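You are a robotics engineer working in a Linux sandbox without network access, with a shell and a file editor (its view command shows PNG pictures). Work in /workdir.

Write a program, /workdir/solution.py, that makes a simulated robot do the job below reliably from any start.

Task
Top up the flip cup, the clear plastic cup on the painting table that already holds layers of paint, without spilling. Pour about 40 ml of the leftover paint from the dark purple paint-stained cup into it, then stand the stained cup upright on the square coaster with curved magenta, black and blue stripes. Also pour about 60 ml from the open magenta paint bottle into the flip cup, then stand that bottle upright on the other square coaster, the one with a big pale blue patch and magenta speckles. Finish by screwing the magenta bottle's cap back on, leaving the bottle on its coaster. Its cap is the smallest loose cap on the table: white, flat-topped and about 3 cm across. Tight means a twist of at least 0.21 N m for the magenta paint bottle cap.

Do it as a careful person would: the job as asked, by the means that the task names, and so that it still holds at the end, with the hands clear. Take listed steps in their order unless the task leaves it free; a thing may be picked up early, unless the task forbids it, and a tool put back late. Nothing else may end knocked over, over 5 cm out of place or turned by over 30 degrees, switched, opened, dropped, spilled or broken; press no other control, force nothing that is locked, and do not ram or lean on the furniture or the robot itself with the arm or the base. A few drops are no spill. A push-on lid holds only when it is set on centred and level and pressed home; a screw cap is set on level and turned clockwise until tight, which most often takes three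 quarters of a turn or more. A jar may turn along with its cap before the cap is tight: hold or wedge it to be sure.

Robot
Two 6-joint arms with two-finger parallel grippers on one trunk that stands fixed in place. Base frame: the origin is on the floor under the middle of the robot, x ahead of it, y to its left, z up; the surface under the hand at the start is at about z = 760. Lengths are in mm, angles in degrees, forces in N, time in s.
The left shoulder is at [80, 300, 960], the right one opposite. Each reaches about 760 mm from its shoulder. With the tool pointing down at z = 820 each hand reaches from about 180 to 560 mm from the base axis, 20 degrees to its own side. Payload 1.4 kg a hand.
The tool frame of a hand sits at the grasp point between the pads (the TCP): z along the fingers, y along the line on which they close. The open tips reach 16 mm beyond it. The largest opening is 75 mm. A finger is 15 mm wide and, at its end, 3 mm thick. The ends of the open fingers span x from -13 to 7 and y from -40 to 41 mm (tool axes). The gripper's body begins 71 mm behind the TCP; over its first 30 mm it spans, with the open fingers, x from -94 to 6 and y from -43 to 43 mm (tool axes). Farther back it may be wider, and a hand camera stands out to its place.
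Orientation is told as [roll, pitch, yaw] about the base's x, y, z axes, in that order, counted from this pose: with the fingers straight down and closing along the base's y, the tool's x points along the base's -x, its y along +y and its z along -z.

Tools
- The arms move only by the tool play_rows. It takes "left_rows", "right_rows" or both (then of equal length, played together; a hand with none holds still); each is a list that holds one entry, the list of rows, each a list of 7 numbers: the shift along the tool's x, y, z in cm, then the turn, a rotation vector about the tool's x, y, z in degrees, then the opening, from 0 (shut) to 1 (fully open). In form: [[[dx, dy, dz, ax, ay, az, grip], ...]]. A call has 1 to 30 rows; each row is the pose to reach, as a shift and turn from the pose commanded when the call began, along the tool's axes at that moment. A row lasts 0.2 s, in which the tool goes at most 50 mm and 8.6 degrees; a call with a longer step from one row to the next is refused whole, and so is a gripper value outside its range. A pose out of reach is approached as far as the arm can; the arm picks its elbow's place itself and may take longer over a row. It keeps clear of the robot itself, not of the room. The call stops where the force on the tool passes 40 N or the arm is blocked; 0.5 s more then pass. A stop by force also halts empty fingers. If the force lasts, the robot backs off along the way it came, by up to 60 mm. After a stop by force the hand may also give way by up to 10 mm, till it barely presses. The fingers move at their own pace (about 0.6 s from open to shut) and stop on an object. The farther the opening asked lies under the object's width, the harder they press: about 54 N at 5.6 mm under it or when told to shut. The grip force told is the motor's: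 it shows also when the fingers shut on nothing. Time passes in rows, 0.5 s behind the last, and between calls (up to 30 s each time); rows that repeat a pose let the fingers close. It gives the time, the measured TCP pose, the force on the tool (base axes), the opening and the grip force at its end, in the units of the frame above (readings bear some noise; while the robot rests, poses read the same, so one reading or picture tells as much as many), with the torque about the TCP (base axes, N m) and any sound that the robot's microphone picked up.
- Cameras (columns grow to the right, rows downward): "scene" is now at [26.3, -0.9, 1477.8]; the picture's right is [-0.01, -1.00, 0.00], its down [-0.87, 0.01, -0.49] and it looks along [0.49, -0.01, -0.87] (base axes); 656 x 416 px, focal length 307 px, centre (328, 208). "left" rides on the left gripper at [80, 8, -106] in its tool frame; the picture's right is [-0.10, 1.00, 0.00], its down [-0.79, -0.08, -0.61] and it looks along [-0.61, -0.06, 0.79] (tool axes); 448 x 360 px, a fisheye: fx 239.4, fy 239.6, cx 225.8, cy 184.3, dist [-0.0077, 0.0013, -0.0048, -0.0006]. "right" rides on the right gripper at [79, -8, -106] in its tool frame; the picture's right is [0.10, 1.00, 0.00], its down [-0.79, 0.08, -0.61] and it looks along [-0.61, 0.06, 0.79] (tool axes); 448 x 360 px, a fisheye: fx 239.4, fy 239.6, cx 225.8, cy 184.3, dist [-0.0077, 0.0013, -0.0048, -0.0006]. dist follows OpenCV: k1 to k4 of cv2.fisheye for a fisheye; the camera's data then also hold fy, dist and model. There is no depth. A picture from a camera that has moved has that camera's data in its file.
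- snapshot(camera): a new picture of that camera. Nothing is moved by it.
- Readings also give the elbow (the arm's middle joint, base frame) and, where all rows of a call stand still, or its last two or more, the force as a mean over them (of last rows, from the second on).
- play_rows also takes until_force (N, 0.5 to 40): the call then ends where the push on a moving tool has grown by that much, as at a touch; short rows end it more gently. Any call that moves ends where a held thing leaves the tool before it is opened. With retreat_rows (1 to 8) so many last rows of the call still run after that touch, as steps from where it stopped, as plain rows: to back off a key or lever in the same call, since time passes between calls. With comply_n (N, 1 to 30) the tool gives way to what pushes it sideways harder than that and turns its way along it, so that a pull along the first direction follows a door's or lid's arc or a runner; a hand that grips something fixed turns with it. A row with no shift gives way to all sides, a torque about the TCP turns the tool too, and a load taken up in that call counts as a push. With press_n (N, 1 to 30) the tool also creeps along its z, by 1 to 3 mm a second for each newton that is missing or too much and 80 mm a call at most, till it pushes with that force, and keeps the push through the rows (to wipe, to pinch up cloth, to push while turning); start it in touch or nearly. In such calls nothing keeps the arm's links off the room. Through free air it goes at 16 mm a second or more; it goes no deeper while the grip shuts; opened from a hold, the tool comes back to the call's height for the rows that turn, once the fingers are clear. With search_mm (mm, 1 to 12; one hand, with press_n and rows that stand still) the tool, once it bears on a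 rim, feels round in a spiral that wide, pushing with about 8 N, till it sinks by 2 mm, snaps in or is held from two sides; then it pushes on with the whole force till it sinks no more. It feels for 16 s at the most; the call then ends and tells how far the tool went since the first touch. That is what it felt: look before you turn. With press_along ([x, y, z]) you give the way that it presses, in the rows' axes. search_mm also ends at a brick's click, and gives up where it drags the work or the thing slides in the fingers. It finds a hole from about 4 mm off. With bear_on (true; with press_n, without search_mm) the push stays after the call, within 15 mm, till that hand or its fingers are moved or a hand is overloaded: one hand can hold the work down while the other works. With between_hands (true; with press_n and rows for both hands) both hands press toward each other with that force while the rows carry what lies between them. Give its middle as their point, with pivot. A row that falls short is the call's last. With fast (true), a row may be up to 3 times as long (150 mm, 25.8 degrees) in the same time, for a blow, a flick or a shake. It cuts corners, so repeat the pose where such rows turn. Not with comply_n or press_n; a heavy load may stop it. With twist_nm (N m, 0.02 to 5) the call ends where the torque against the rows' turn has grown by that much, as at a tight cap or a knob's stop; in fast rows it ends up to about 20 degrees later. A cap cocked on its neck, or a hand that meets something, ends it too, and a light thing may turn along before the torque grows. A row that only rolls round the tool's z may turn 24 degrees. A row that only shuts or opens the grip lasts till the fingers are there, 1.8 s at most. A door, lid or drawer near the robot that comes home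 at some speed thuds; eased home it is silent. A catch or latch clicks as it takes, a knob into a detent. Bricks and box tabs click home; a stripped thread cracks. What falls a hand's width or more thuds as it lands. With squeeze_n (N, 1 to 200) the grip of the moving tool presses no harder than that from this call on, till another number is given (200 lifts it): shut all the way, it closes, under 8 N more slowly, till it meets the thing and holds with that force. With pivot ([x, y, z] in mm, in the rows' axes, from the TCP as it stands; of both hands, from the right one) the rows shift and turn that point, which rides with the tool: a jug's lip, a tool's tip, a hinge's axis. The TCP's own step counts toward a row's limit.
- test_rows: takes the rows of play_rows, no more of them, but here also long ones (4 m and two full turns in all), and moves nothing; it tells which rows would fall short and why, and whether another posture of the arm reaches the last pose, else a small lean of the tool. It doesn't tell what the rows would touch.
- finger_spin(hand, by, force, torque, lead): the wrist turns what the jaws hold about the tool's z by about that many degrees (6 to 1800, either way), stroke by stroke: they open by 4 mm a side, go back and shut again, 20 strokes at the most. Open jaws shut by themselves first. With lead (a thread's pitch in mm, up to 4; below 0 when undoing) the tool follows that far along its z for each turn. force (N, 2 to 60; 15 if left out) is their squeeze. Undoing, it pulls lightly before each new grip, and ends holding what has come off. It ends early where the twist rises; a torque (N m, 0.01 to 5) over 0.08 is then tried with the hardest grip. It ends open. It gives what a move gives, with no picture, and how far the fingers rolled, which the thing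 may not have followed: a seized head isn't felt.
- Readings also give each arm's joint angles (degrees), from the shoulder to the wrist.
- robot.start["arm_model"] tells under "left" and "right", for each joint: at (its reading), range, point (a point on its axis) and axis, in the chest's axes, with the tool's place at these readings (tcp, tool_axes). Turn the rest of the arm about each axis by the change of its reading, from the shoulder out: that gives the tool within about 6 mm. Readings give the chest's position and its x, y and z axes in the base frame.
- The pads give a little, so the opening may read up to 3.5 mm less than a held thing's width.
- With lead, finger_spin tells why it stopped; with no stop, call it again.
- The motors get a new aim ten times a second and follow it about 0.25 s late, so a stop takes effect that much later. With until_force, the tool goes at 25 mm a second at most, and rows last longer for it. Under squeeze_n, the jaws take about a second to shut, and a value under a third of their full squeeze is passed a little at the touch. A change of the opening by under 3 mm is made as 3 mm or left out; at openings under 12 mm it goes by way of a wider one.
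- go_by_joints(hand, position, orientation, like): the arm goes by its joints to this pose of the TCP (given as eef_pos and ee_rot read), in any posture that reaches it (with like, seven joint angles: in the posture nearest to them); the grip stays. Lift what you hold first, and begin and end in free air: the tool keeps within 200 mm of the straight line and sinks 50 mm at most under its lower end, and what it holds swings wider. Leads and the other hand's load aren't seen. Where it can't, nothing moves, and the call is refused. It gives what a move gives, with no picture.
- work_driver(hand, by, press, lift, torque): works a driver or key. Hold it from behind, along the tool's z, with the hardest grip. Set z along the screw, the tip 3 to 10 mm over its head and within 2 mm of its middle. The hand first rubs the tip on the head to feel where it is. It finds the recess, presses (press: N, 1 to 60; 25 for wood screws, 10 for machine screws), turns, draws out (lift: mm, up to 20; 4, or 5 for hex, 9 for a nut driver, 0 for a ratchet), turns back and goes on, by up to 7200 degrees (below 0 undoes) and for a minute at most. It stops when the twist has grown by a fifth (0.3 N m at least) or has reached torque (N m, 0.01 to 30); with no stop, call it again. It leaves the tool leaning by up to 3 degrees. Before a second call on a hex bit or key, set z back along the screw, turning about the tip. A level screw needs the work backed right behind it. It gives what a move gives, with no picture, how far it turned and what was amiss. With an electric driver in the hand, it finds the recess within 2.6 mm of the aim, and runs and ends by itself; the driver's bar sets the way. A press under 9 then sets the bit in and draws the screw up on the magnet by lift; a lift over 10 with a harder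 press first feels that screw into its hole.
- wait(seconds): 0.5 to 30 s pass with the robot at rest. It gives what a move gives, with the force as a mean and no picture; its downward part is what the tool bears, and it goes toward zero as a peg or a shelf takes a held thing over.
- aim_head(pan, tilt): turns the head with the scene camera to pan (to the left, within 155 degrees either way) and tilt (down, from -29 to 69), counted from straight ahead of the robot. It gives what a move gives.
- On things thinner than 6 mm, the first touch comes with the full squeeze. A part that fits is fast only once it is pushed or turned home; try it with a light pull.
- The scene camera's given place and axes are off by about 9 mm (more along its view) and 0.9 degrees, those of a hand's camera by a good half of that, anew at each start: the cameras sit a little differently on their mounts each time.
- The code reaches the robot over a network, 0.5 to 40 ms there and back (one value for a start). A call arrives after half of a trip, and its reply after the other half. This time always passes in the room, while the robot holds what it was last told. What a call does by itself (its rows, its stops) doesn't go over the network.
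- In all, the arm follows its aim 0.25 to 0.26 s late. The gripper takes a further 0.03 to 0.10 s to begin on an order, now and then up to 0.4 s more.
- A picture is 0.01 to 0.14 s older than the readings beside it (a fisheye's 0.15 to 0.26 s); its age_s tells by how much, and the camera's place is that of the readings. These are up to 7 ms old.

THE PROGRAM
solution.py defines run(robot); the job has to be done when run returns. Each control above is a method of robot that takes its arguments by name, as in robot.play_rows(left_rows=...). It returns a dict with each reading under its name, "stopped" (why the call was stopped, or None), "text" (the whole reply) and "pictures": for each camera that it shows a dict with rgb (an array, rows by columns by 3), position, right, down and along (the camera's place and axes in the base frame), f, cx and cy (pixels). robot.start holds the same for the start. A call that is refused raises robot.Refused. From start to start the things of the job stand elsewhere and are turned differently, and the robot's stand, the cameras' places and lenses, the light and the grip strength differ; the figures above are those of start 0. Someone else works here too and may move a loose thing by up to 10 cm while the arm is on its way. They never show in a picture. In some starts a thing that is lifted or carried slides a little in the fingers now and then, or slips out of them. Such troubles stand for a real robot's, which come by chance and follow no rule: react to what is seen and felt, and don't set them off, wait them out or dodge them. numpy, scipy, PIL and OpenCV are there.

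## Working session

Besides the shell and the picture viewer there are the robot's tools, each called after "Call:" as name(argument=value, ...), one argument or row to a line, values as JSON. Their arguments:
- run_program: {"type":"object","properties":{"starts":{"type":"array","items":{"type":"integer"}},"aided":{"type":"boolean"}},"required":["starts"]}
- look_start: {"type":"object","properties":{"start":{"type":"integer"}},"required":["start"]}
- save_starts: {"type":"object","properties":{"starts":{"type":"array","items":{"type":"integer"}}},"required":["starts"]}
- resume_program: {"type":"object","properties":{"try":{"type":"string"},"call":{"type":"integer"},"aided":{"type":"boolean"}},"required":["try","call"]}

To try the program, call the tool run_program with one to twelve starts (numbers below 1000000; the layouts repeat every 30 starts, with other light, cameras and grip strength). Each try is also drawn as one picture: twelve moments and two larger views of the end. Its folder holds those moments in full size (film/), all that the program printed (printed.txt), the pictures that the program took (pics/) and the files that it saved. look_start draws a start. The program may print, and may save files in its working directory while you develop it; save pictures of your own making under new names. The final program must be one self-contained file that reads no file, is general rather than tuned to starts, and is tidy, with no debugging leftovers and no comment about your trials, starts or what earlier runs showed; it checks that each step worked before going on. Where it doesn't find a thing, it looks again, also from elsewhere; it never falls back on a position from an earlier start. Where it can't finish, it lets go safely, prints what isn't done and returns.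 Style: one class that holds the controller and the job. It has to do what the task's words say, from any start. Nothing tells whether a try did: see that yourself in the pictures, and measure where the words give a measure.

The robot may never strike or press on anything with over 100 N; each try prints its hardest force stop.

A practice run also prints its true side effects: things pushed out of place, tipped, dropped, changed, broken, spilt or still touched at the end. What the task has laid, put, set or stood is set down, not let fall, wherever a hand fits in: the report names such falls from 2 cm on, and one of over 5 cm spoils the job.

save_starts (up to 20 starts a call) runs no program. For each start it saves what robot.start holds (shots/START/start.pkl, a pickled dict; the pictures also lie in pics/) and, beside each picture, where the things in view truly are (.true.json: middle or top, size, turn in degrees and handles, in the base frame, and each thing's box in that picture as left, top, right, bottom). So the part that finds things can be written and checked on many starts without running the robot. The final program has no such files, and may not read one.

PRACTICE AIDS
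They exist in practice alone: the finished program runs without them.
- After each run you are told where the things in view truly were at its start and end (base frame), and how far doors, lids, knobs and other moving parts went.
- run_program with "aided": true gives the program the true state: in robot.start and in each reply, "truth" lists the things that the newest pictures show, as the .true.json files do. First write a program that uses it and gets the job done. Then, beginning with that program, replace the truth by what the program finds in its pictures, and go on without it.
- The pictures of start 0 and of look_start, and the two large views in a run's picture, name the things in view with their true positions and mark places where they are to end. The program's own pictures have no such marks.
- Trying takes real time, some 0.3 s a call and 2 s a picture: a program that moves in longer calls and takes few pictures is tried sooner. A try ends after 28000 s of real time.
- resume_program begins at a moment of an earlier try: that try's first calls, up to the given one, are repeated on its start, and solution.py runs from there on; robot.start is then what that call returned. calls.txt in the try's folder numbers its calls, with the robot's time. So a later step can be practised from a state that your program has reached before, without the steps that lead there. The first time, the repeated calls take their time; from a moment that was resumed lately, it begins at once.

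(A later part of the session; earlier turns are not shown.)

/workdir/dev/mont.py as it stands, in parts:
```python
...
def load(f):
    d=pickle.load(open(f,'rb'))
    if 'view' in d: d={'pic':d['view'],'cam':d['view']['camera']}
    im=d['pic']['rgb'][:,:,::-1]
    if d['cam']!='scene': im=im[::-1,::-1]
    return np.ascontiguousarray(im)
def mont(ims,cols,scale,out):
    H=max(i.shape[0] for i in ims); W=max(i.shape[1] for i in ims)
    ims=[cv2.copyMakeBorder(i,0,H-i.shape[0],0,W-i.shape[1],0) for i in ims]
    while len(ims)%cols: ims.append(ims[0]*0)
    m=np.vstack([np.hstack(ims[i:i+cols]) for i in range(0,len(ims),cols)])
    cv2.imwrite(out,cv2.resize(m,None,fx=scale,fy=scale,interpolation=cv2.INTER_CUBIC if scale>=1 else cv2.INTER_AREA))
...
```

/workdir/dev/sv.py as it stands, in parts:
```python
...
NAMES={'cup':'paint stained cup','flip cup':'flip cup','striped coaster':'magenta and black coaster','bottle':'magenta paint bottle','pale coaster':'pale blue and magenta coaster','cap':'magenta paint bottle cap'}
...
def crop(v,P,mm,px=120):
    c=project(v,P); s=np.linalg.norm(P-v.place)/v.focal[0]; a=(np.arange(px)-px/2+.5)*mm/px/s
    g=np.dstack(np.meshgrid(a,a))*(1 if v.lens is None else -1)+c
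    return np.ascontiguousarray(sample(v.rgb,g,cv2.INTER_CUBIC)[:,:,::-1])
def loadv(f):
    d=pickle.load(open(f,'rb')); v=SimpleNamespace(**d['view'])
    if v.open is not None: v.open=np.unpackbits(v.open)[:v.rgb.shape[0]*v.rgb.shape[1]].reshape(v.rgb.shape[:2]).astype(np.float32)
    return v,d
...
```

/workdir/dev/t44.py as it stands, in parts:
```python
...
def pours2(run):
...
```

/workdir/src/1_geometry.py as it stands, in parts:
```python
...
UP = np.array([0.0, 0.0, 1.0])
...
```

```bash
cd /workdir; ls runs; ls runs/029_start14 | head -100; cat dev/t43.py dev/sv.py dev/lv.py dev/t44.py dev/pl.sh dev/lg.sh; nproc
```

```text
002_start0
003_start0
004_start0
005_start0
006_start0
007_start0
008_start0
009_start0
010_start0
011_start0
012_start1
012_start2
012_start3
012_start4
013_start4
013_start5
014_start4
015_start0
015_start1
015_start13
015_start14
015_start15
015_start16
015_start18
015_start2
015_start6
015_start7
015_start8
015_start9
016_start1
017_start0
017_start1
017_start2
017_start3
018_start0
019_start0
019_start1
019_start2
019_start3
020_start0
020_start2
020_start4
020_start6
021_start6
022_start6
023_start6
024_start2
025_start2
026_start0
027_start0
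028_start4
029_start14
029_start16
029_start19
029_start8
calls.txt
film
film.png
log.txt
pics
printed.txt
record.pkl
solution.py
state034_pour.pkl
state120_stand_on.pkl
state147_pour.pkl
state240_pour.pkl
state315_pour.pkl
v000_scene_look.pkl
v001_left_look.pkl
v002_left_look.pkl
v003_left_look.pkl
v004_left_look.pkl
v005_right_look.pkl
v006_right_look.pkl
v007_right_look.pkl
v008_right_look.pkl
v009_right_look.pkl
v010_scene_look.pkl
v011_left_look.pkl
v012_left_look.pkl
v013_left_look.pkl
v014_left_look.pkl
v015_scene_look.pkl
v016_right_look.pkl
v017_right_look.pkl
v018_scene_look.pkl
v019_right_pour.pkl
v020_right_pour.pkl
v021_right_pour.pkl
v022_right_pour.pkl
v023_right_pour.pkl
v024_right_pour.pkl
v025_right_pour.pkl
v026_right_pour.pkl
v027_right_pour.pkl
v028_right_pour.pkl
v029_right_pour.pkl
v030_right_pour.pkl
v031_right_pour.pkl
v032_right_pour.pkl
v033_right_pour.pkl
v034_right_pour.pkl
v035_right_pour.pkl
v036_right_pour.pkl
v037_right_pour.pkl
v038_right_pour.pkl
v039_right_pour.pkl
v040_right_pour.pkl
v041_right_pour.pkl
v042_right_pour.pkl
v043_scene_look.pkl
v044_right_look.pkl
v045_right_look.pkl
v046_scene_look.pkl
v047_scene_look.pkl
v048_right_look.pkl
v049_scene_look.pkl
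v050_scene_look.pkl
v051_right_look.pkl
v052_right_look.pkl
v053_right_look.pkl
v054_scene_look.pkl
v055_left_look.pkl
v056_left_look.pkl
v057_scene_look.pkl
v058_scene_look.pkl
v059_left_pour.pkl
v060_left_pour.pkl
v061_left_pour.pkl
v062_left_pour.pkl
v063_left_pour.pkl
v064_left_pour.pkl
v065_left_pour.pkl
v066_left_pour.pkl
v067_left_pour.pkl
v068_left_pour.pkl
v069_left_pour.pkl
v070_left_pour.pkl
v071_left_pour.pkl
v072_left_pour.pkl
v073_left_pour.pkl
v074_left_pour.pkl
v075_left_pour.pkl
v076_left_pour.pkl
v077_left_pour.pkl
v078_left_pour.pkl
v079_left_pour.pkl
v080_left_pour.pkl
v081_left_pour.pkl
v082_left_pour.pkl
v083_left_pour.pkl
v084_left_pour.pkl
v085_left_pour.pkl
v086_left_pour.pkl
from sv import *
ims=[]
for run,ns in (('020_start0',(52,53)),('020_start2',(52,53)),('020_start2',(95,96))):
    for n in ns:
        v,d=loadv(glob.glob(f'/workdir/runs/{run}/v{n:03d}_*')[0])
        h,(p,A),w=[x for x in d['held'].values() if x[0]][0]
        v2,d2=loadv(glob.glob(f'/workdir/runs/{run}/v{ns[1]+1:03d}_*')[0])
        h2=[x for x in d2['held'].values() if x[0]][0][0]
        im=cv2.resize(np.ascontiguousarray(v.rgb[:,:,::-1]),None,fx=1.4,fy=1.4)
        draw(im,v,SHAPES[h.name],p+A@h.foot,A@h.axes,(0,255,0),k=1.4)
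        draw(im,v,SHAPES[h.name],p+A@h2.foot,A@h2.axes,(0,255,255),k=1.4)
        ims.append(im[::-1,::-1])
mont(ims[0::2]+ims[1::2],3,1,'/workdir/view/a.png')
import sys,pickle,glob,importlib.util,numpy as np,cv2,time
from mont import mont
np.set_printoptions(precision=1,suppress=True,linewidth=170)
src=''.join(open(f).read() for f in sorted(glob.glob('/workdir/src/[0-9]_*.py')))
exec(compile(src,'all','exec'))
NAMES={'cup':'paint stained cup','flip cup':'flip cup','striped coaster':'magenta and black coaster','bottle':'magenta paint bottle','pale coaster':'pale blue and magenta coaster','cap':'magenta paint bottle cap'}
def surveys(pat='015*'):
    for f in sorted(glob.glob(f'/workdir/runs/{pat}/survey.pkl'),key=lambda f:int(f.split('start')[1].split('/')[0])):
        d=pickle.load(open(f,'rb')); j=PaintJob.__new__(PaintJob); j.calibration=d['cal']; j.covariance=d['cov']; j.arms=d['arms']; j.scene=d['scene']; j.things={}
        V=[d['scene']]+d['views']
        for v in V: j.place_camera(v,j.calibration); v.edges={}
        yield int(f.split('start')[1].split('/')[0]),j,V,{k:d['T'][n] for k,n in NAMES.items()}
def crop(v,P,mm,px=120):
    c=project(v,P); s=np.linalg.norm(P-v.place)/v.focal[0]; a=(np.arange(px)-px/2+.5)*mm/px/s
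    g=np.dstack(np.meshgrid(a,a))*(1 if v.lens is None else -1)+c
    return np.ascontiguousarray(sample(v.rgb,g,cv2.INTER_CUBIC)[:,:,::-1])
def loadv(f):
    d=pickle.load(open(f,'rb')); v=SimpleNamespace(**d['view'])
    if v.open is not None: v.open=np.unpackbits(v.open)[:v.rgb.shape[0]*v.rgb.shape[1]].reshape(v.rgb.shape[:2]).astype(np.float32)
    return v,d
def draw(im,v,shape,foot,axes=np.eye(3),c=(0,255,0),o=(0,0),k=1):
    P,D,W=outline(shape,((v.place-foot)@axes)[None])
    for p in project(v,foot+P[0][W[0]>0]@axes.T): cv2.circle(im,tuple((((p-o)+.5)*k-.5).round().astype(int).tolist()),1,c,-1)
def zoom(v,centre,half,k,mask=None):
    o=(np.array(centre)-half).astype(int); im=cv2.getRectSubPix(np.ascontiguousarray(v.rgb[:,:,::-1]),(2*half,2*half),tuple((o+half-.5).tolist()))
    if mask is not None:
        m=cv2.getRectSubPix(mask.astype(np.float32),(2*half,2*half),tuple((o+half-.5).tolist())); im[m<.5]=im[m<.5]*.6+np.array([70,0,0])
    return cv2.resize(im,None,fx=k,fy=k,interpolation=cv2.INTER_CUBIC),o
from sv import *
def pours(run):
    out=[]; last=None; looks={}
    for f in sorted(glob.glob(f'/workdir/runs/{run}/v*.pkl')):
        if f.endswith('look.pkl'): looks[f.split('_')[-2]]=f
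        if f.endswith('pour.pkl'):
            v,d=loadv(f); v.n=int(f.split('/')[-1][1:4]); v.t=d['t']
            h=[(h,p) for h,p,w in d['held'].values() if h][0]; v.tilt=np.degrees(np.arccos((h[1][1]@h[0].axes)[2,2]))
            if last!=looks[v.camera]: last=looks[v.camera]; out.append((d['things']['flip cup'],loadv(last)[0],[]))
            out[-1][2].append(v)
    return out
if __name__=='__main__':
    ims=[]
    for run in sys.argv[2:]:
      for run in sorted(glob.glob('/workdir/runs/'+run)):
        for k,(f,v0,V) in enumerate(pours(run.split('/')[-1])):
            if str(k) not in sys.argv[1]: continue
            g=make_gauge(v0,f); R=[]; S=[]
            for v in V:
                R.append(paint_level(g,v,50,100)); S.append(sample(v.rgb,g.wall+g.creep)[::-3,::2,::-1])
            L,C=np.array(R).T; n=len(V); i0=max(int(np.argmax(L>L[0]+1)),5)
            print(run[14:],k,'creep',g.creep,f'C {C.min():.2f}-{C.max():.2f}',' '.join(f'{v.tilt:.0f}:{l:.1f}' for v,l in list(zip(V,L))[:1]+list(zip(V,L))[i0-5:]))
            for i in [0,i0-2,i0+1,(i0+n)//2,n-4,n-1]:
                v=V[min(i,n-1)]; im=crop(v,f+85*UP,115,150); cv2.putText(im,f'{run.split("start")[1]} v{v.n} {L[min(i,n-1)]:.1f}',(2,10),0,.4,(0,0,255)); ims.append(im)
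    mont(ims,12,1,'/workdir/view/a.png')
from lv import *
def pours2(run):
    out=[]; last=None; looks={}
    for f in sorted(glob.glob(f'/workdir/runs/{run}/v*.pkl')):
        if f.endswith('look.pkl'): looks[f.split('_')[-2]]=f
        if f.endswith('pour.pkl'):
            v,d=loadv(f); v.n=int(f.split('/')[-1][1:4]); v.t=d['t']
            side,(h,p,w)=[(s,x) for s,x in d['held'].items() if x[0]][0]; v.tilt=np.degrees(np.arccos((p[1]@h.axes)[2,2])); v.h=(side,h,p,w)
            if last!=looks[v.camera]: last=looks[v.camera]; out.append((d['things']['flip cup'],loadv(last)[0],[]))
            out[-1][2].append(v)
    return out
def stream(g,v0,v,foot):
    side,h,(p,A),w=v.h
    mask=v0.open.copy()
    hide(mask,v,p+(h.foot+(skin(SHAPES[h.name])*[1,1,1])@h.axes.T)@A.T)
    ball=ring(12)@v.axes.T
    for s in arm_spheres(side,np.zeros((4,3)),p,A,w)[:HAND_SPHERES]: hide(mask,v,s[:3]+ball*(s[3]+6))
    mask=cv2.erode(mask,np.ones((int(sys.argv[1]),)*2))
    across=np.cross(UP,v.place-foot); across/=np.linalg.norm(across)
    P=foot+np.arange(-32,33)[None,:,None]*across+np.arange(75,140)[:,None,None]*UP
    px=project(v,P)
    a=sample(v0.rgb[...,1].astype(np.float32),px); b=sample(v.rgb[...,1].astype(np.float32),px+g.creep); m=sample(mask,px)>.5
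    r=(b+10)/(a+10); r/=np.median(r[m]) if m.any() else 1
    d=(r<.6)&m&(a>.7*np.median(a))
    im=sample(v.rgb,px+g.creep)[:,:,::-1].copy(); im[~m]=im[~m]//2+np.array([100,0,0],np.uint8); im2=im.copy(); im2[d]=(0,255,0)
    return d.sum(),im2[::-1]
if __name__=='__main__':
  ims=[]
  for pat in sys.argv[2:]:
   for run in sorted(glob.glob('/workdir/runs/'+pat)):
    for k,(f,v0,V) in enumerate(pours2(run.split('/')[-1])):
        g=make_gauge(v0,f); R=[]; I=[]
        for v in V:
            l=paint_level(g,v,50,100)[0]; s,im=stream(g,v0,v,f); R.append((v.tilt,l,s)); I.append(im)
        R=np.array(R); i0=int(np.argmax(R[:,1]>R[0,1]+1)) or 18
        print(run[14:],k,'max before',R[:max(i0-3,1),2].max(),' '.join(f'{t:.0f}:{l-R[0,1]:.1f}/{s:.0f}' for t,l,s in R[max(i0-3,0):i0+9]))
        ims+=[I[min(max(i,0),len(I)-1)] for i in range(i0-4,i0+8)]
  mont(ims,24,1.15,'/workdir/view/a.png')
for r in "$@"; do echo "--- $r"; grep '  pour \|== dose' /workdir/runs/$r/log.txt | awk '{gsub(/[\[\]]/," "); print}' | awk '{ if ($3=="==") {printf "\n"; n=0} else {if (n==0) {b=$5; printf "v%s L%s c%s: ",$4,$5,$6}; n++; if ($8>73||n>6) printf "%d(%s)%.1f%s ", $8,$9,$5-b,($7>0?"*":"") } }'; echo; done
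# lg.sh run from-pattern [n]
awk -v p="$2" '$0~p{f=1} f' /workdir/runs/$1/log.txt | grep -v '  pour \|\] look \|== release\|== take' | cut -c1-${4:-200} | head -${3:-80}
2
```

```bash
cd /workdir; for s in 8 14 16 19; do echo "=== $s"; cat runs/029_start$s/printed.txt | tail -12; done; grep -v pursue runs/029_start14/log.txt | sed -n '1,400p' | cut -c1-190 | awk '/== pour right/{f=1} f' | head -120
```

```text
=== 8
Poured about 42 ml from the cup, by the level.
Poured about 60 ml from the bottle, by the tilt, as the level could not be read.
The cap is tight after 265 degrees, at about 0.34 N m.
The job is done.
=== 14
Poured about 41 ml from the cup, by the level.
Trouble in pouring from the bottle: 62 ml from the bottle are still missing
Trouble in pouring from the bottle: 62 ml from the bottle are still missing
Trouble in pouring from the bottle: 61 ml from the bottle are still missing
Not done: pouring from the bottle; standing the bottle on the pale coaster; screwing the cap on; the final check
=== 16
Poured about 36 ml from the cup, by the level.
Trouble in pouring from the bottle: the bottle slipped out of the fingers
Poured about 54 ml from the bottle, by the level.
The cap is tight after 263 degrees, at about 0.33 N m.
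The job is done.
=== 19
Poured about 42 ml from the cup, by the level.
Poured about 60 ml from the bottle, by the tilt, as the level could not be read.
The cap is tight after 264 degrees, at about 0.32 N m.
The job is done.
[147 194] == pour right bottle
[147 194] == take right bottle
[152 199] search bottle [51] 15 [2.9 1.3] 0.78
[155 202] search bottle [52] 15 [4.2 1.5] 0.84
[155 202] == reach_for right bottle 19
[162 210] search bottle [53] 12 [3.3 2. ] 0.79
[165 216]   -> reach_for True 0s
[169 220] == plan_pour right
[169 220]   -> plan_pour (45, 90) 0s
[172 228] search flip cup [55] 15 [-1.1 -1.3] 0.47
[177 236]   hold bottle [56, 57] [0. 0.] err [ 3.5 -2.8  0.8] tilt 53.3 53 w 56.9
[177 236] search flip cup [56] 15 [-0.1 -1.3] 0.39
[179 238] search flip cup [56, 58] 15 [-0.  -1.3] 0.4
[179 238] search flip cup [56, 58] 135 [-0.  -1.3] 0.4
[180 240] == dose right 84.02622069913711
[181 240]   pour 59 [68.4  4.   0. ] 55.0 55
[183 241]   pour 60 [68.3  4.1  0. ] 57.0 57
[185 242]   pour 61 [68.3  4.   0. ] 58.8 59
[187 243]   pour 62 [68.3  4.   0. ] 60.8 61
[189 244]   pour 63 [68.3  4.1  0. ] 62.9 63
[191 245]   pour 64 [68.4  3.8  0. ] 65.1 65
[193 246]   pour 65 [68.3  3.7  0. ] 66.9 67
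[195 247]   pour 66 [68.5  3.8  0. ] 68.9 69
[197 248]   pour 67 [68.4  3.8  0. ] 71.0 71
[199 249]   pour 68 [68.4  3.9  0. ] 72.8 73
[201 250]   pour 69 [68.4  3.7  0. ] 75.1 75
[203 251]   pour 70 [68.3  3.7  0. ] 76.5 76
[205 252]   pour 71 [68.2  4.   0. ] 79.1 58
[207 253]   pour 72 [68.2  4.   0. ] 81.1 60
[209 254]   pour 73 [68.1  4.4  0. ] 83.0 62
[211 255]   pour 74 [67.9  4.4  0. ] 84.8 64
[213 256]   pour 75 [67.8  4.7  0. ] 86.8 66
[215 257]   pour 76 [68.   4.6  0. ] 88.7 67
[217 258]   pour 77 [67.9  4.5  0. ] 91.0 70
[219 259]   pour 78 [67.9  4.5  0. ] 92.9 71
[221 260]   pour 79 [68.1  4.5  0. ] 95.3 74
[223 261]   pour 80 [68.   4.4  0. ] 96.8 75
[225 262]   pour 81 [68.   4.4  0. ] 98.9 77
[227 263]   pour 82 [68.   4.4  0. ] 100.9 79
[229 264]   pour 83 [68.1  4.9  0. ] 103.0 81
[231 265]   pour 84 [68.1  5.5  0. ] 104.9 83
[233 266]   pour 85 [68.1  5.7  1. ] 106.8 84
[235 267]   pour 86 [68.1  8.3  1. ] 109.3 87
[235 267]   -> dose (109.0, True) 1s
[238 273]   pour 87 [68.1  3.9  0. ] 57.1 38
[239 275] Traceback (most recent call last):
  File "solution.py", line 1680, in s
    try: step()
         ~~~~^^
  File "solution.py", line 1693, in f
    t=time.process_time(); r=getattr(PaintJob,name)(self,*a,**k)
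                             ~~~~~~~~~~~~~~~~~~~~~~^^^^^^^^^^^^^
  File "solution.py", line 1407, in pour
    raise RuntimeError(f'{missing:.0f} ml from the {name} are still missing')
RuntimeError: 62 ml from the bottle are still missing

[239 275] PRINT Trouble in pouring from the bottle: 62 ml from the bottle are still missing
[240 280] == pour right bottle
[240 280] == take right bottle
[242 282] == plan_pour right
[242 282]   -> plan_pour (45, 90) 0s
[245 289] search flip cup [89] 15 [-0.8 -1.3] 0.35
[247 291] search flip cup [89, 90] 15 [-0.8 -0.8] 0.37
[247 291] search flip cup [89, 90] 135 [-0.8 -0.8] 0.37
[252 295]   hold bottle [91, 92] [0. 0.] err [-0.3 -6.3  2.8] tilt 55.4 37 w 56.5
[252 295] search flip cup [91] 15 [-0.9 -1.3] 0.33
[254 297] search flip cup [91, 93] 15 [-0.8 -1.1] 0.36
[254 297] search flip cup [91, 93] 135 [-0.8 -1.1] 0.36
[255 299] == dose right 84.15958459023263
[256 299]   pour 94 [68.   4.6  0. ] 54.8 37
[258 300]   pour 95 [68.1  4.5  0. ] 57.0 38
[260 301]   pour 96 [68.1  4.6  0. ] 58.7 40
[262 302]   pour 97 [68.1  4.5  0. ] 60.9 42
[264 303]   pour 98 [68.1  4.5  0. ] 63.1 44
[266 304]   pour 99 [68.   4.5  0. ] 64.7 45
[268 305]   pour 100 [68.1  4.4  0. ] 66.8 47
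[270 306]   pour 101 [68.   4.6  0. ] 69.0 49
[272 307]   pour 102 [68.1  4.4  0. ] 70.7 51
[274 308]   pour 103 [68.1  4.5  0. ] 72.7 52
[276 309]   pour 104 [68.   4.5  0. ] 75.2 55
[278 310]   pour 105 [68.   4.4  0. ] 76.7 56
[280 311]   pour 106 [67.9  4.7  0. ] 79.2 58
[282 312]   pour 107 [68.   4.6  0. ] 80.7 60
[284 313]   pour 108 [68.2  4.3  0. ] 83.1 62
[286 314]   pour 109 [68.1  4.4  0. ] 84.8 64
[288 315]   pour 110 [68.   4.5  0. ] 86.9 66
[290 316]   pour 111 [67.9  4.7  0. ] 89.1 68
[292 316]   pour 112 [67.9  4.9  0. ] 90.7 69
[294 318]   pour 113 [67.9  4.7  0. ] 93.2 72
[296 318]   pour 114 [68.   4.7  0. ] 94.9 73
[298 319]   pour 115 [68.   4.8  0. ] 96.8 75
[300 320]   pour 116 [68.   4.6  0. ] 99.1 77
[302 321]   pour 117 [68.   4.9  0. ] 100.5 79
[304 322]   pour 118 [68.   5.6  0. ] 103.1 81
[306 323]   pour 119 [68.1  5.9  0. ] 105.1 83
[308 324]   pour 120 [68.2  5.8  1. ] 107.0 85
[310 325]   pour 121 [68.1 11.5  1. ] 109.0 87
[310 325]   -> dose (109.0, True) 1s
[313 332]   pour 122 [68.2  3.7  0. ] 57.1 38
[314 334] Traceback (most recent call last):
  File "solution.py", line 1680, in s
    try: step()
         ~~~~^^
  File "solution.py", line 1693, in f
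    t=time.process_time(); r=getattr(PaintJob,name)(self,*a,**k)
                             ~~~~~~~~~~~~~~~~~~~~~~^^^^^^^^^^^^^
  File "solution.py", line 1407, in pour
    raise RuntimeError(f'{missing:.0f} ml from the {name} are still missing')
RuntimeError: 62 ml from the bottle are still missing

[314 334] PRINT Trouble in pouring from the bottle: 62 ml from the bottle are still missing
[315 339] == pour right bottle
[315 339] == take right bottle
[317 340] == plan_pour right
[317 340]   -> plan_pour (45, 90) 0s
[320 347] search flip cup [124] 15 [-0.8 -1.3] 0.35
[322 349] search flip cup [124, 125] 15 [-1.3 -0.4] 0.37
[322 349] search flip cup [124, 125] 135 [-1.3 -0.4] 0.37
[327 353]   hold bottle [126, 127] [0. 0.] err [-0.2 -6.9  3.6] tilt 55.0 36 w 56.5
[327 353] search flip cup [126] 15 [-1.  -1.1] 0.34
```

```bash
cd /workdir/dev; export OMP_NUM_THREADS=1; cat > t49.py <<'E'
from sv import *
L=[]
for run in sorted(glob.glob('/workdir/runs/0[12]*')):
    for f in sorted(glob.glob(run+'/v*_look.pkl')):
        cam=f.split('_')[-2]
        if cam=='scene': continue
        d=pickle.load(open(f,'rb'))
        if 'held' not in d: continue
        x=d['held'].get(cam)
        if x and x[0] and x[0].name!='cap':
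            h,(p,A),w=x
            t=d['T'].get(NAMES[h.name],{})
            print(f[14:],h.name,round(np.degrees(np.arccos(min(1,(A@h.axes)[2,2]))),1),t.get('tilt'),h.foot,w); L.append(f)
pickle.dump(L,open('own.pkl','wb'))
E
python3 t49.py; cat mont.py
```

```text
017_start0/v016_left_look.pkl cup 47.1 47 [-25.2  -0.   23.1] 64.0
017_start1/v016_left_look.pkl cup 47.3 47 [-26.2   0.   24.4] 64.6
017_start2/v016_left_look.pkl cup 46.8 47 [-26.5   0.   25.1] 66.0
017_start3/v016_left_look.pkl cup 46.6 47 [-26.8  -0.   24.9] 64.5
019_start0/v016_left_look.pkl cup 59.7 60 [-25.9  -0.   24.2] 64.0
019_start0/v040_left_look.pkl cup 1.9 4 [-30.5  -0.   20.9] 63.7
019_start0/v050_right_look.pkl bottle 53.4 53 [102.3  -0.   20.9] 55.8
019_start0/v086_right_look.pkl bottle 0.1 5 [104.7  -0.   19.2] 55.4
019_start1/v017_left_look.pkl cup 58.9 59 [-26.3  -0.   23.7] 64.4
019_start1/v043_left_look.pkl cup 1.2 2 [-28.3   0.   23.5] 64.2
019_start1/v053_right_look.pkl bottle 53.1 53 [99.6 -0.  23.5] 57.5
019_start1/v093_right_look.pkl bottle 1.5 2 [95.6 -0.  24.5] 57.3
019_start2/v016_left_look.pkl cup 59.3 59 [-24.6  -0.   24.9] 66.0
019_start2/v041_left_look.pkl cup 1.0 4 [-24.2  -0.   28.5] 66.0
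019_start2/v052_right_look.pkl bottle 54.7 53 [97.7 -0.  22.8] 55.4
019_start2/v088_right_look.pkl bottle 0.8 5 [92.5  0.  26.1] 55.4
019_start3/v017_left_look.pkl cup 60.0 60 [-26.4  -0.   24.4] 64.3
019_start3/v043_left_look.pkl cup 1.9 2 [-28.6  -0.   22.1] 64.0
019_start3/v052_right_look.pkl bottle 53.3 53 [104.7   0.   21.8] 57.0
019_start3/v092_right_look.pkl bottle 0.5 4 [116.5   0.   17.3] 57.0
020_start0/v016_left_look.pkl cup 59.6 60 [-26.9   0.   23.5] 64.0
020_start0/v044_left_look.pkl cup 1.2 8 [-20.7   0.   32.1] 63.7
020_start0/v053_right_look.pkl bottle 53.3 53 [101.7  -0.   21.3] 55.4
020_start0/v092_right_look.pkl bottle 0.6 6 [109.8   0.   17.1] 55.4
020_start2/v016_left_look.pkl cup 59.7 60 [-25.2  -0.   24.1] 66.0
020_start2/v043_left_look.pkl cup 0.4 4 [-24.1   0.   28.8] 65.6
020_start2/v053_right_look.pkl bottle 54.3 53 [101.9   0.   20.5] 55.4
020_start2/v096_right_look.pkl bottle 0.4 11 [97.3 -0.  18.5] 55.4
020_start4/v016_left_look.pkl cup 59.4 58 [-25.7   0.   25.4] 64.4
020_start4/v047_left_look.pkl cup 0.5 3 [-25.7   0.   25.4] 63.2
020_start4/v056_right_look.pkl bottle 53.8 53 [101.1  -0.   22.9] 55.4
020_start4/v101_right_look.pkl bottle 1.0 8 [109.5  -0.   14.7] 55.4
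020_start6/v016_left_look.pkl cup 58.9 59 [-26.1   0.   24. ] 65.7
020_start6/v045_left_look.pkl cup 1.2 2 [-27.1   0.   25.9] 65.4
020_start6/v054_right_look.pkl bottle 53.6 53 [102.7  -0.   21. ] 56.4
020_start6/v092_right_look.pkl bottle 0.8 1 [98.6  0.  16.5] 56.3
import sys,pickle,cv2,numpy as np,glob
def load(f):
    d=pickle.load(open(f,'rb'))
    if 'view' in d: d={'pic':d['view'],'cam':d['view']['camera']}
    im=d['pic']['rgb'][:,:,::-1]
    if d['cam']!='scene': im=im[::-1,::-1]
    return np.ascontiguousarray(im)
def mont(ims,cols,scale,out):
    H=max(i.shape[0] for i in ims); W=max(i.shape[1] for i in ims)
    ims=[cv2.copyMakeBorder(i,0,H-i.shape[0],0,W-i.shape[1],0) for i in ims]
    while len(ims)%cols: ims.append(ims[0]*0)
    m=np.vstack([np.hstack(ims[i:i+cols]) for i in range(0,len(ims),cols)])
    cv2.imwrite(out,cv2.resize(m,None,fx=scale,fy=scale,interpolation=cv2.INTER_CUBIC if scale>=1 else cv2.INTER_AREA))
if __name__=='__main__':
    run,cols,scale=sys.argv[1],int(sys.argv[2]),float(sys.argv[3])
    d=glob.glob(f'/workdir/runs/{run}*')[0]
    ims=[]
    for n in sys.argv[4:]:
        f=glob.glob(f'{d}/v{int(n):03d}_*.pkl')[0]; im=load(f)
        cv2.putText(im,f.split('/')[-1][:-4],(3,12),0,.4,(0,255,255)); ims.append(im)
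    mont(ims,cols,scale,'/workdir/view/a.png')
```

```bash
cd /workdir/dev; export OMP_NUM_THREADS=1; cat > t50.py <<'E'
from sv import *
L=pickle.load(open('own.pkl','rb'))
ims=[]
for key in ('020_start2','020_start0','019_start3'):
  for f in L:
    if key in f:
        v,d=loadv(f); im=np.ascontiguousarray(v.rgb[::-1,::-1,::-1]); cv2.putText(im,f[14:-9],(3,12),0,.4,(0,255,255)); ims.append(im)
mont(ims,4,1,'/workdir/view/a.png')
E
python3 t50.py
```

```text
(no output)
```

View /workdir/view/a.png

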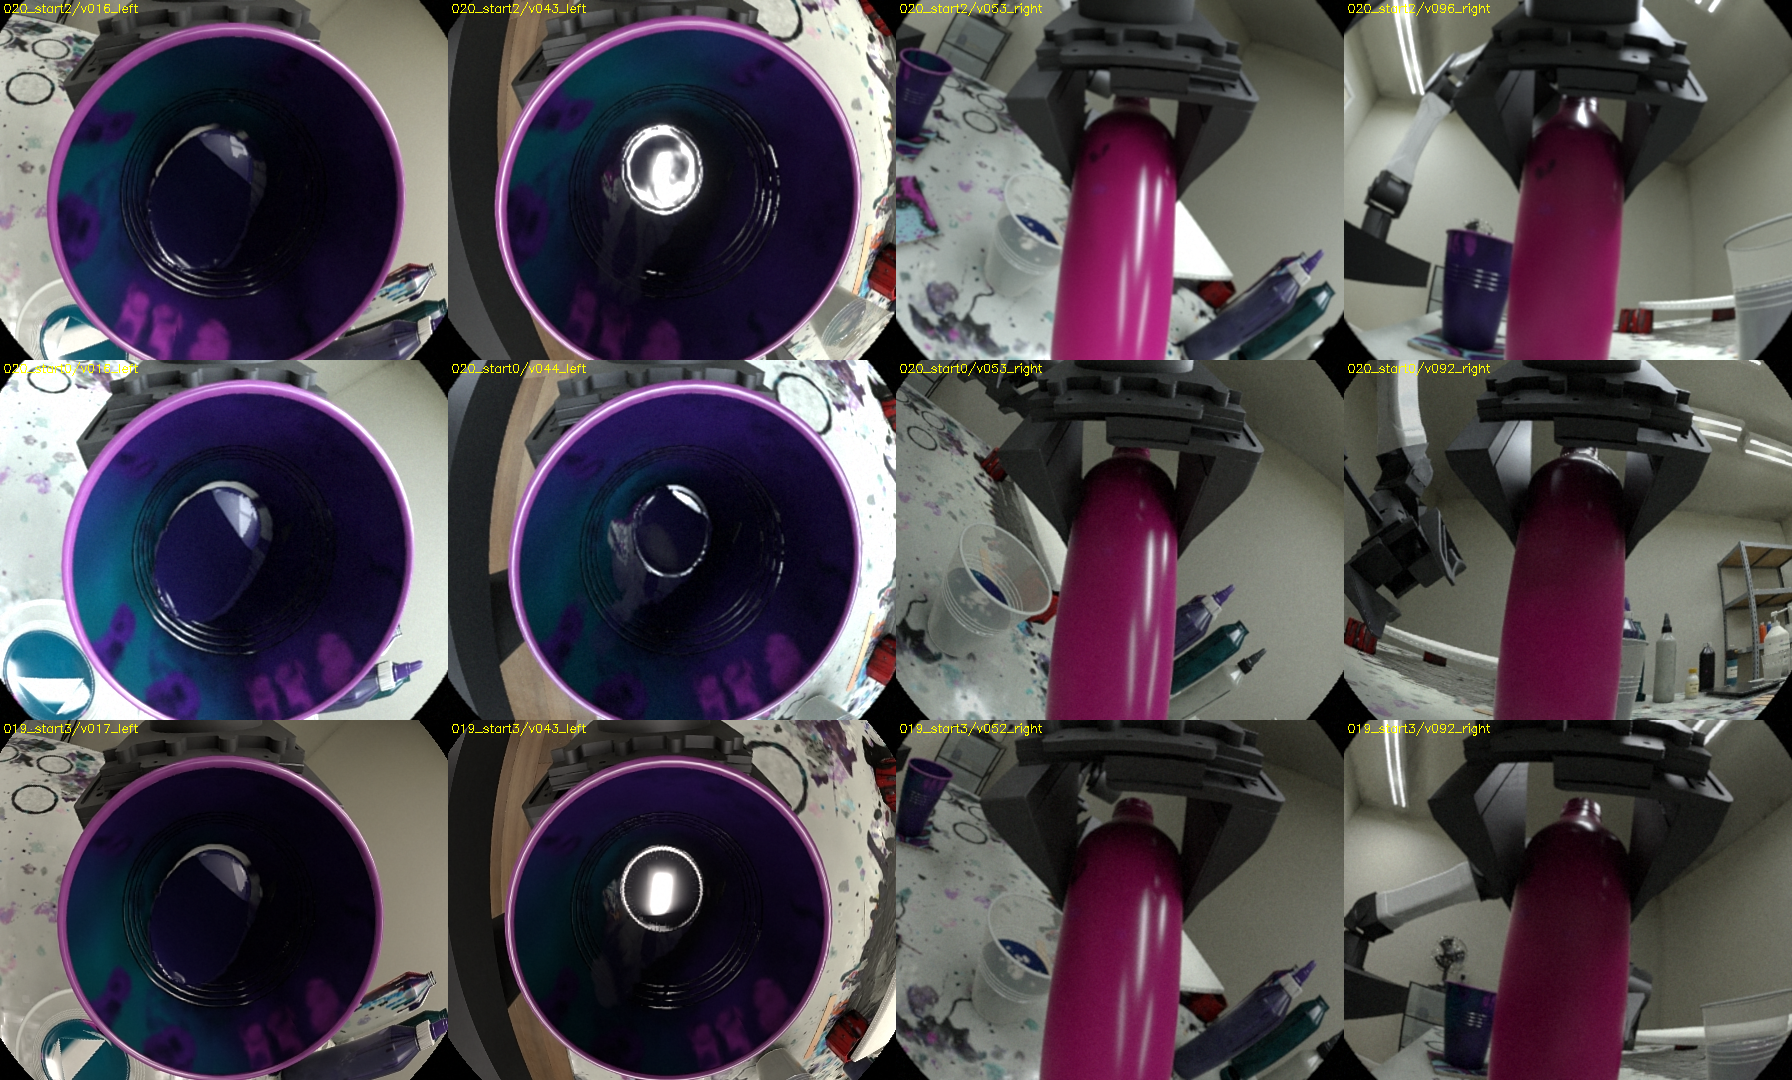

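```bash
cd /workdir; sh dev/pl.sh 019_start0 020_start0 029_start8 029_start16 029_start19 | cut -c1-900; ls runs/029_start8/film runs/029_start8/pics | head -40; ls runs/029_start8/pics | wc -l; cat runs/019_start0/printed.txt | tail -5
```

```text
--- 019_start0
v17 L60. c58.1: 4(70)12.0* 4(72)14.0* 4(74)16.0* 4(76)18.0* 4(78)20.0* 4(80)22.0* 4(82)24.0* 4(84)26.0* 4(84)26.0* 4(84)26.0* 4(84)26.0* 5(59)26.0* 5(59)26.0* 5(59)26.0* 4(52)-5.0* 4(54)-3.0* 4(56)-1.0 3(59)1.0 4(60)3.0 4(62)5.0 4(64)7.0* 4(67)9.0* 3(68)11.0* 3(70)13.0 3(73)15.0* 3(74)17.0* 3(77)19.0* 3(78)21.0* 3(81)23.0* 3(82)25.0* 3(84)27.0* 3(87)29.0 3(88)31.0 3(90)33.0 3(92)35.0 3(94)37.0 3(96)39.0* 3(98)41.0* 3(100)43.0* 2(102)45.0* 2(104)47.0* 2(107)49.0 2(53)49.0* 2(53)49.0* 2(53)49.0* 
--- 020_start0
v17 L60. c57.8: 4(76)12.0* 4(78)14.0* 4(80)16.0* 4(82)18.0* 4(82)18.0* 4(82)18.0* 4(82)18.0* 4(82)18.0* 4(82)18.0* 4(82)18.0* 4(83)19.0* 5(83)19.0* 5(84)20.0* 5(85)21.0* 5(86)22.0* 5(65)22.0* 4(65)22.0* 5(65)22.0* 3(53)-5.0* 3(55)-3.0* 3(56)-1.0* 3(59)1.0* 3(60)3.0* 3(62)5.0* 3(64)7.0* 3(66)9.0 3(68)11.0* 3(71)13.0* 3(72)15.0* 3(75)17.0* 3(76)19.0* 3(78)21.0* 3(80)23.0* 3(82)25.0* 3(85)27.0 3(86)29.0 3(88)31.0* 3(88)31.0* 4(88)31.0* 3(88)31.0* 4(88)31.0* 4(88)31.0* 4(88)31.0* 4(88)31.0* 4(88)31.0* 4(88)31.0* 4(90)32.0* 4(90)33.0* 4(91)34.0* 4(91)34.0* 3(53)34.0* 3(53)34.0* 3(53)34.0* 
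--- 029_start8

v21 L59. c5.2: 71(72)0.0 74(74)0.0 76(76)0.0 78(78)0.0 79(80)-0.7 81(82)0.5* 84(84)1.9* 84(84)4.3 84(84)5.0 84(84)5.8 85(85)5.9 86(86)6.8 86(87)6.9 87(88)7.6 89(89)8.0* 60(61)9.2* 
v58 L67.6 c3.6: 66(66)0.0 69(68)0.1 70(70)0.1 73(72)0.1 75(74)0.1 76(75)0.1 79(78)0.3 80(79)0.2 83(82)0.2 84(83)0.2 87(86)0.2 88(88)0.3* 90(90)0.2* 92(91)0.3* 92(92)0.3* 94(93)0.3* 94(94)0.4* 56(55)0.3 
--- 029_start16

v18 L56.2 c4.4: 72(72)0.2 74(74)0.1 75(76)0.2 78(78)-3.7 79(80)3.2 79(80)5.3 80(80)6.3 80(80)7.3 80(80)8.3 60(61)8.3 
v54 L63.4 c2.9: 67(68)0.0 69(70)0.1 70(72)0.0 73(74)0.0 74(75)0.0 76(78)0.0 79(80)0.0 80(82)0.0 83(84)0.0 85(86)0.0 87(88)0.0* 88(90)0.0 90(92)2.7* 90(92)4.6* 90(92)8.0* 90(92)8.1* 90(92)9.8 91(92)9.8 92(94)10.4* 92(94)12.1* 92(94)12.2* 92(94)12.7* 93(94)14.6* 55(57)14.0* 
--- 029_start19

v19 L58.6 c5.4: 71(72)-0.2 74(75)-0.2 75(76)-0.2 77(78)-0.2 80(80)-0.6* 82(82)1.3* 83(83)2.3* 83(83)4.3* 83(83)4.6 83(83)5.6* 83(84)5.9* 85(86)6.7* 85(86)7.1 86(87)7.5 88(88)8.2* 60(60)9.3* 
v57 L70.3 c3.1: 67(67)0.1 68(69)0.1 71(72)0.1 72(73)0.2 75(75)0.2 76(77)0.2 78(79)0.2 81(82)0.2 82(83)0.2 85(85)0.2 87(87)0.2 88(89)0.1 90(91)0.1* 92(93)0.1* 94(95)0.2* 95(95)0.2* 96(97)0.3* 96(97)0.0* 56(56)0.3 
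runs/029_start8/film:
00_0s.png
01_34s.png
02_80s.png
03_111s.png
04_140s.png
05_186s.png
06_210s.png
07_273s.png
08_327s.png
09_398s.png
10_470s.png
11_483s.png

runs/029_start8/pics:
000_left.json
000_left.png
000_right.json
000_right.png
000_scene.json
000_scene.png
008_scene.json
008_scene.png
010_left.json
010_left.png
013_left.json
013_left.png
017_left.json
017_left.png
021_left.json
021_left.png
025_right.json
025_right.png
028_right.json
028_right.png
032_right.json
032_right.png
036_right.json
036_right.png
041_scene.json
208
The job is done.
```

```bash
cd /workdir/dev; export OMP_NUM_THREADS=1; cat > t51.py <<'E'
from t44 import *
ims=[]
for run in ('019_start0','020_start0'):
    f,v0,V=pours2(run)[1]
    for v in V[-20:-2] if run=='019_start0' else V[-20:-2]:
        im=crop(v,f+105*UP,170,200); cv2.putText(im,f'{run[:3]} v{v.n} {v.tilt:.0f} t{v.t:.0f}',(2,10),0,.4,(0,0,255)); ims.append(im)
mont(ims,9,1,'/workdir/view/a.png')
E
python3 t51.py
```

```text
(no output)
```

View /workdir/view/a.png

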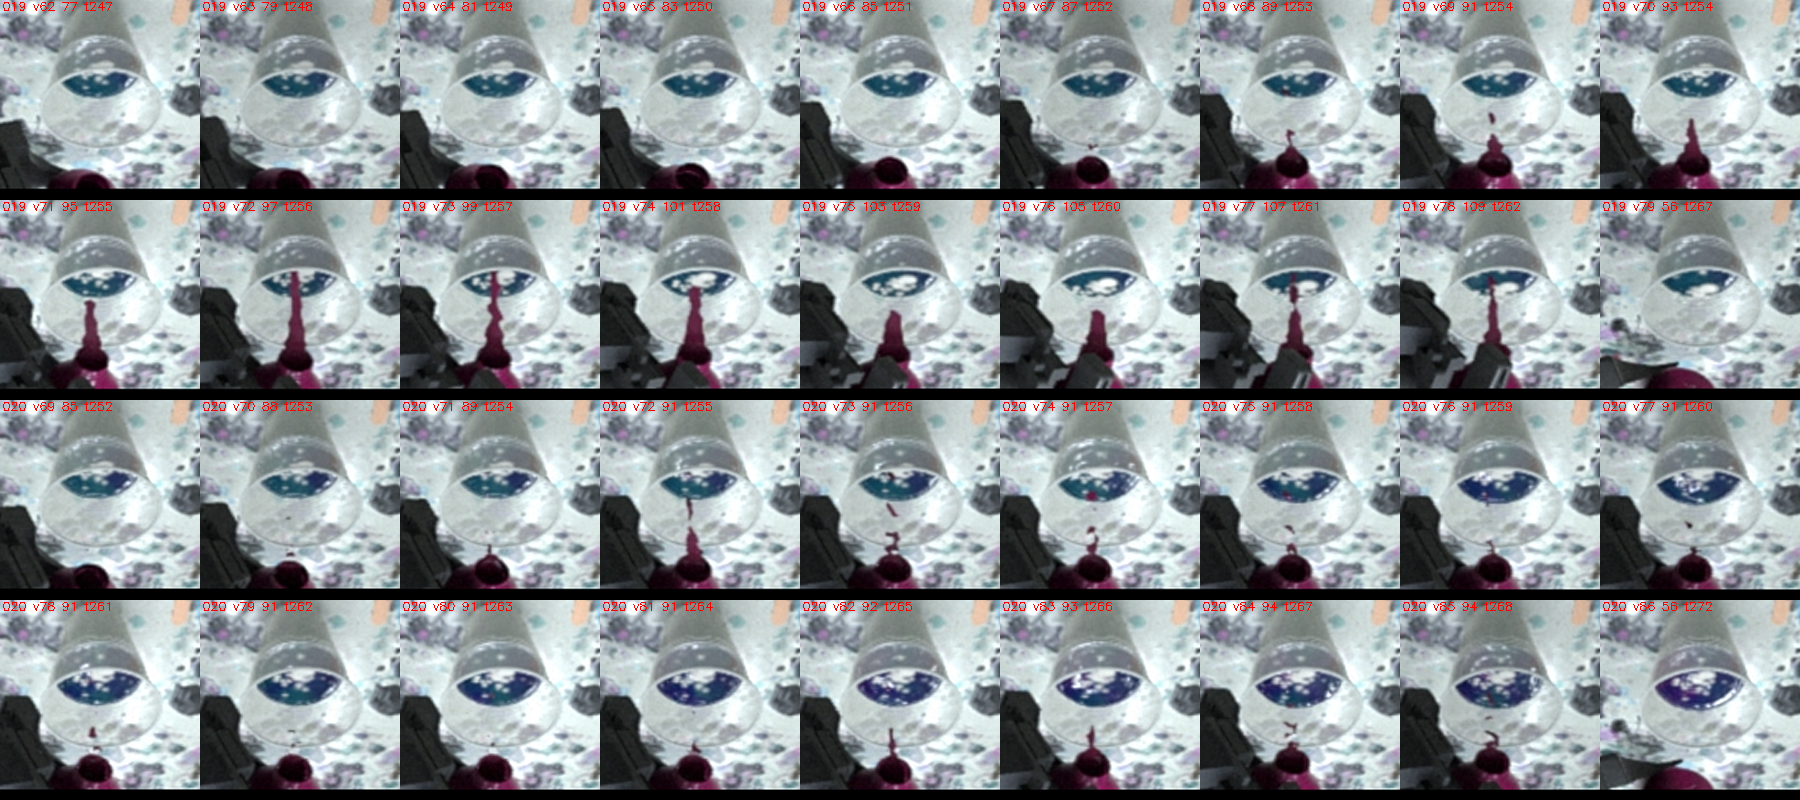

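```bash
cd /workdir/dev; python3 -c "
import cv2,glob
for r in ('019_start0','020_start0','029_start8'):
    print(r,cv2.imread(f'/workdir/runs/{r}/film.png').shape,[cv2.imread(f).shape for f in glob.glob(f'/workdir/runs/{r}/film/*')][:1], sorted(f.split('/')[-1] for f in glob.glob(f'/workdir/runs/{r}/film/*')))
"
```

```text
019_start0 (1000, 1280, 3) [(400, 640, 3)] ['00_0s.png', '01_33s.png', '02_68s.png', '03_104s.png', '04_150s.png', '05_193s.png', '06_216s.png', '07_287s.png', '08_368s.png', '09_500s.png', '10_568s.png', '11_655s.png']
020_start0 (1000, 1280, 3) [(400, 640, 3)] ['00_0s.png', '01_22s.png', '02_66s.png', '03_95s.png', '04_119s.png', '05_148s.png', '06_196s.png', '07_233s.png', '08_285s.png', '09_324s.png', '10_432s.png', '11_506s.png']
029_start8 (1000, 1280, 3) [(400, 640, 3)] ['00_0s.png', '01_34s.png', '02_80s.png', '03_111s.png', '04_140s.png', '05_186s.png', '06_210s.png', '07_273s.png', '08_327s.png', '09_398s.png', '10_470s.png', '11_483s.png']
```

View /workdir/runs/029_start8/film.png

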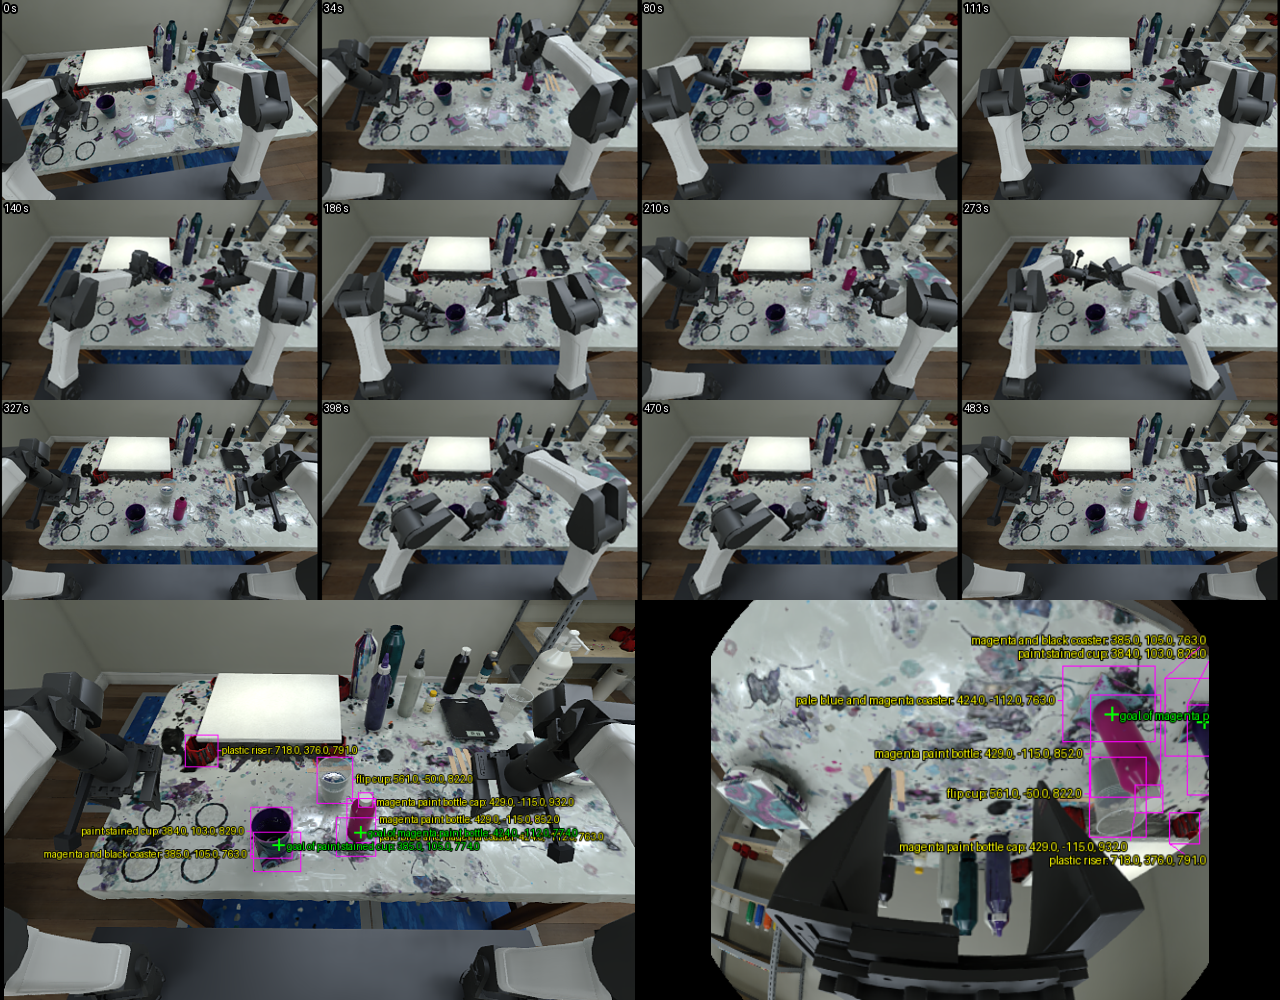

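```bash
cd /workdir/dev; export OMP_NUM_THREADS=1; cat > t51.py <<'E'
from t44 import *
ims=[]
for run,idx in (('029_start8',[0,-8,-7,-6,-5,-4,-3,-2,-1]),('029_start19',[0,-8,-7,-6,-5,-4,-3,-2,-1]),('029_start16',[0,-14,-13,-12,-11,-10,-9,-8,-1]),('029_start14',[0,-8,-7,-6,-5,-4,-3,-2,-1])):
    f,v0,V=pours2(run)[1]
    for i in idx:
        v=V[i]; im=crop(v,f+110*UP,140,220)[::-1,::-1].copy(); cv2.putText(im,f'{run[-2:]} v{v.n} {v.tilt:.0f} t{v.t:.1f}',(2,10),0,.4,(0,0,255)); ims.append(im)
mont(ims,9,1,'/workdir/view/a.png')
E
python3 t51.py
```

```text
(no output)
```

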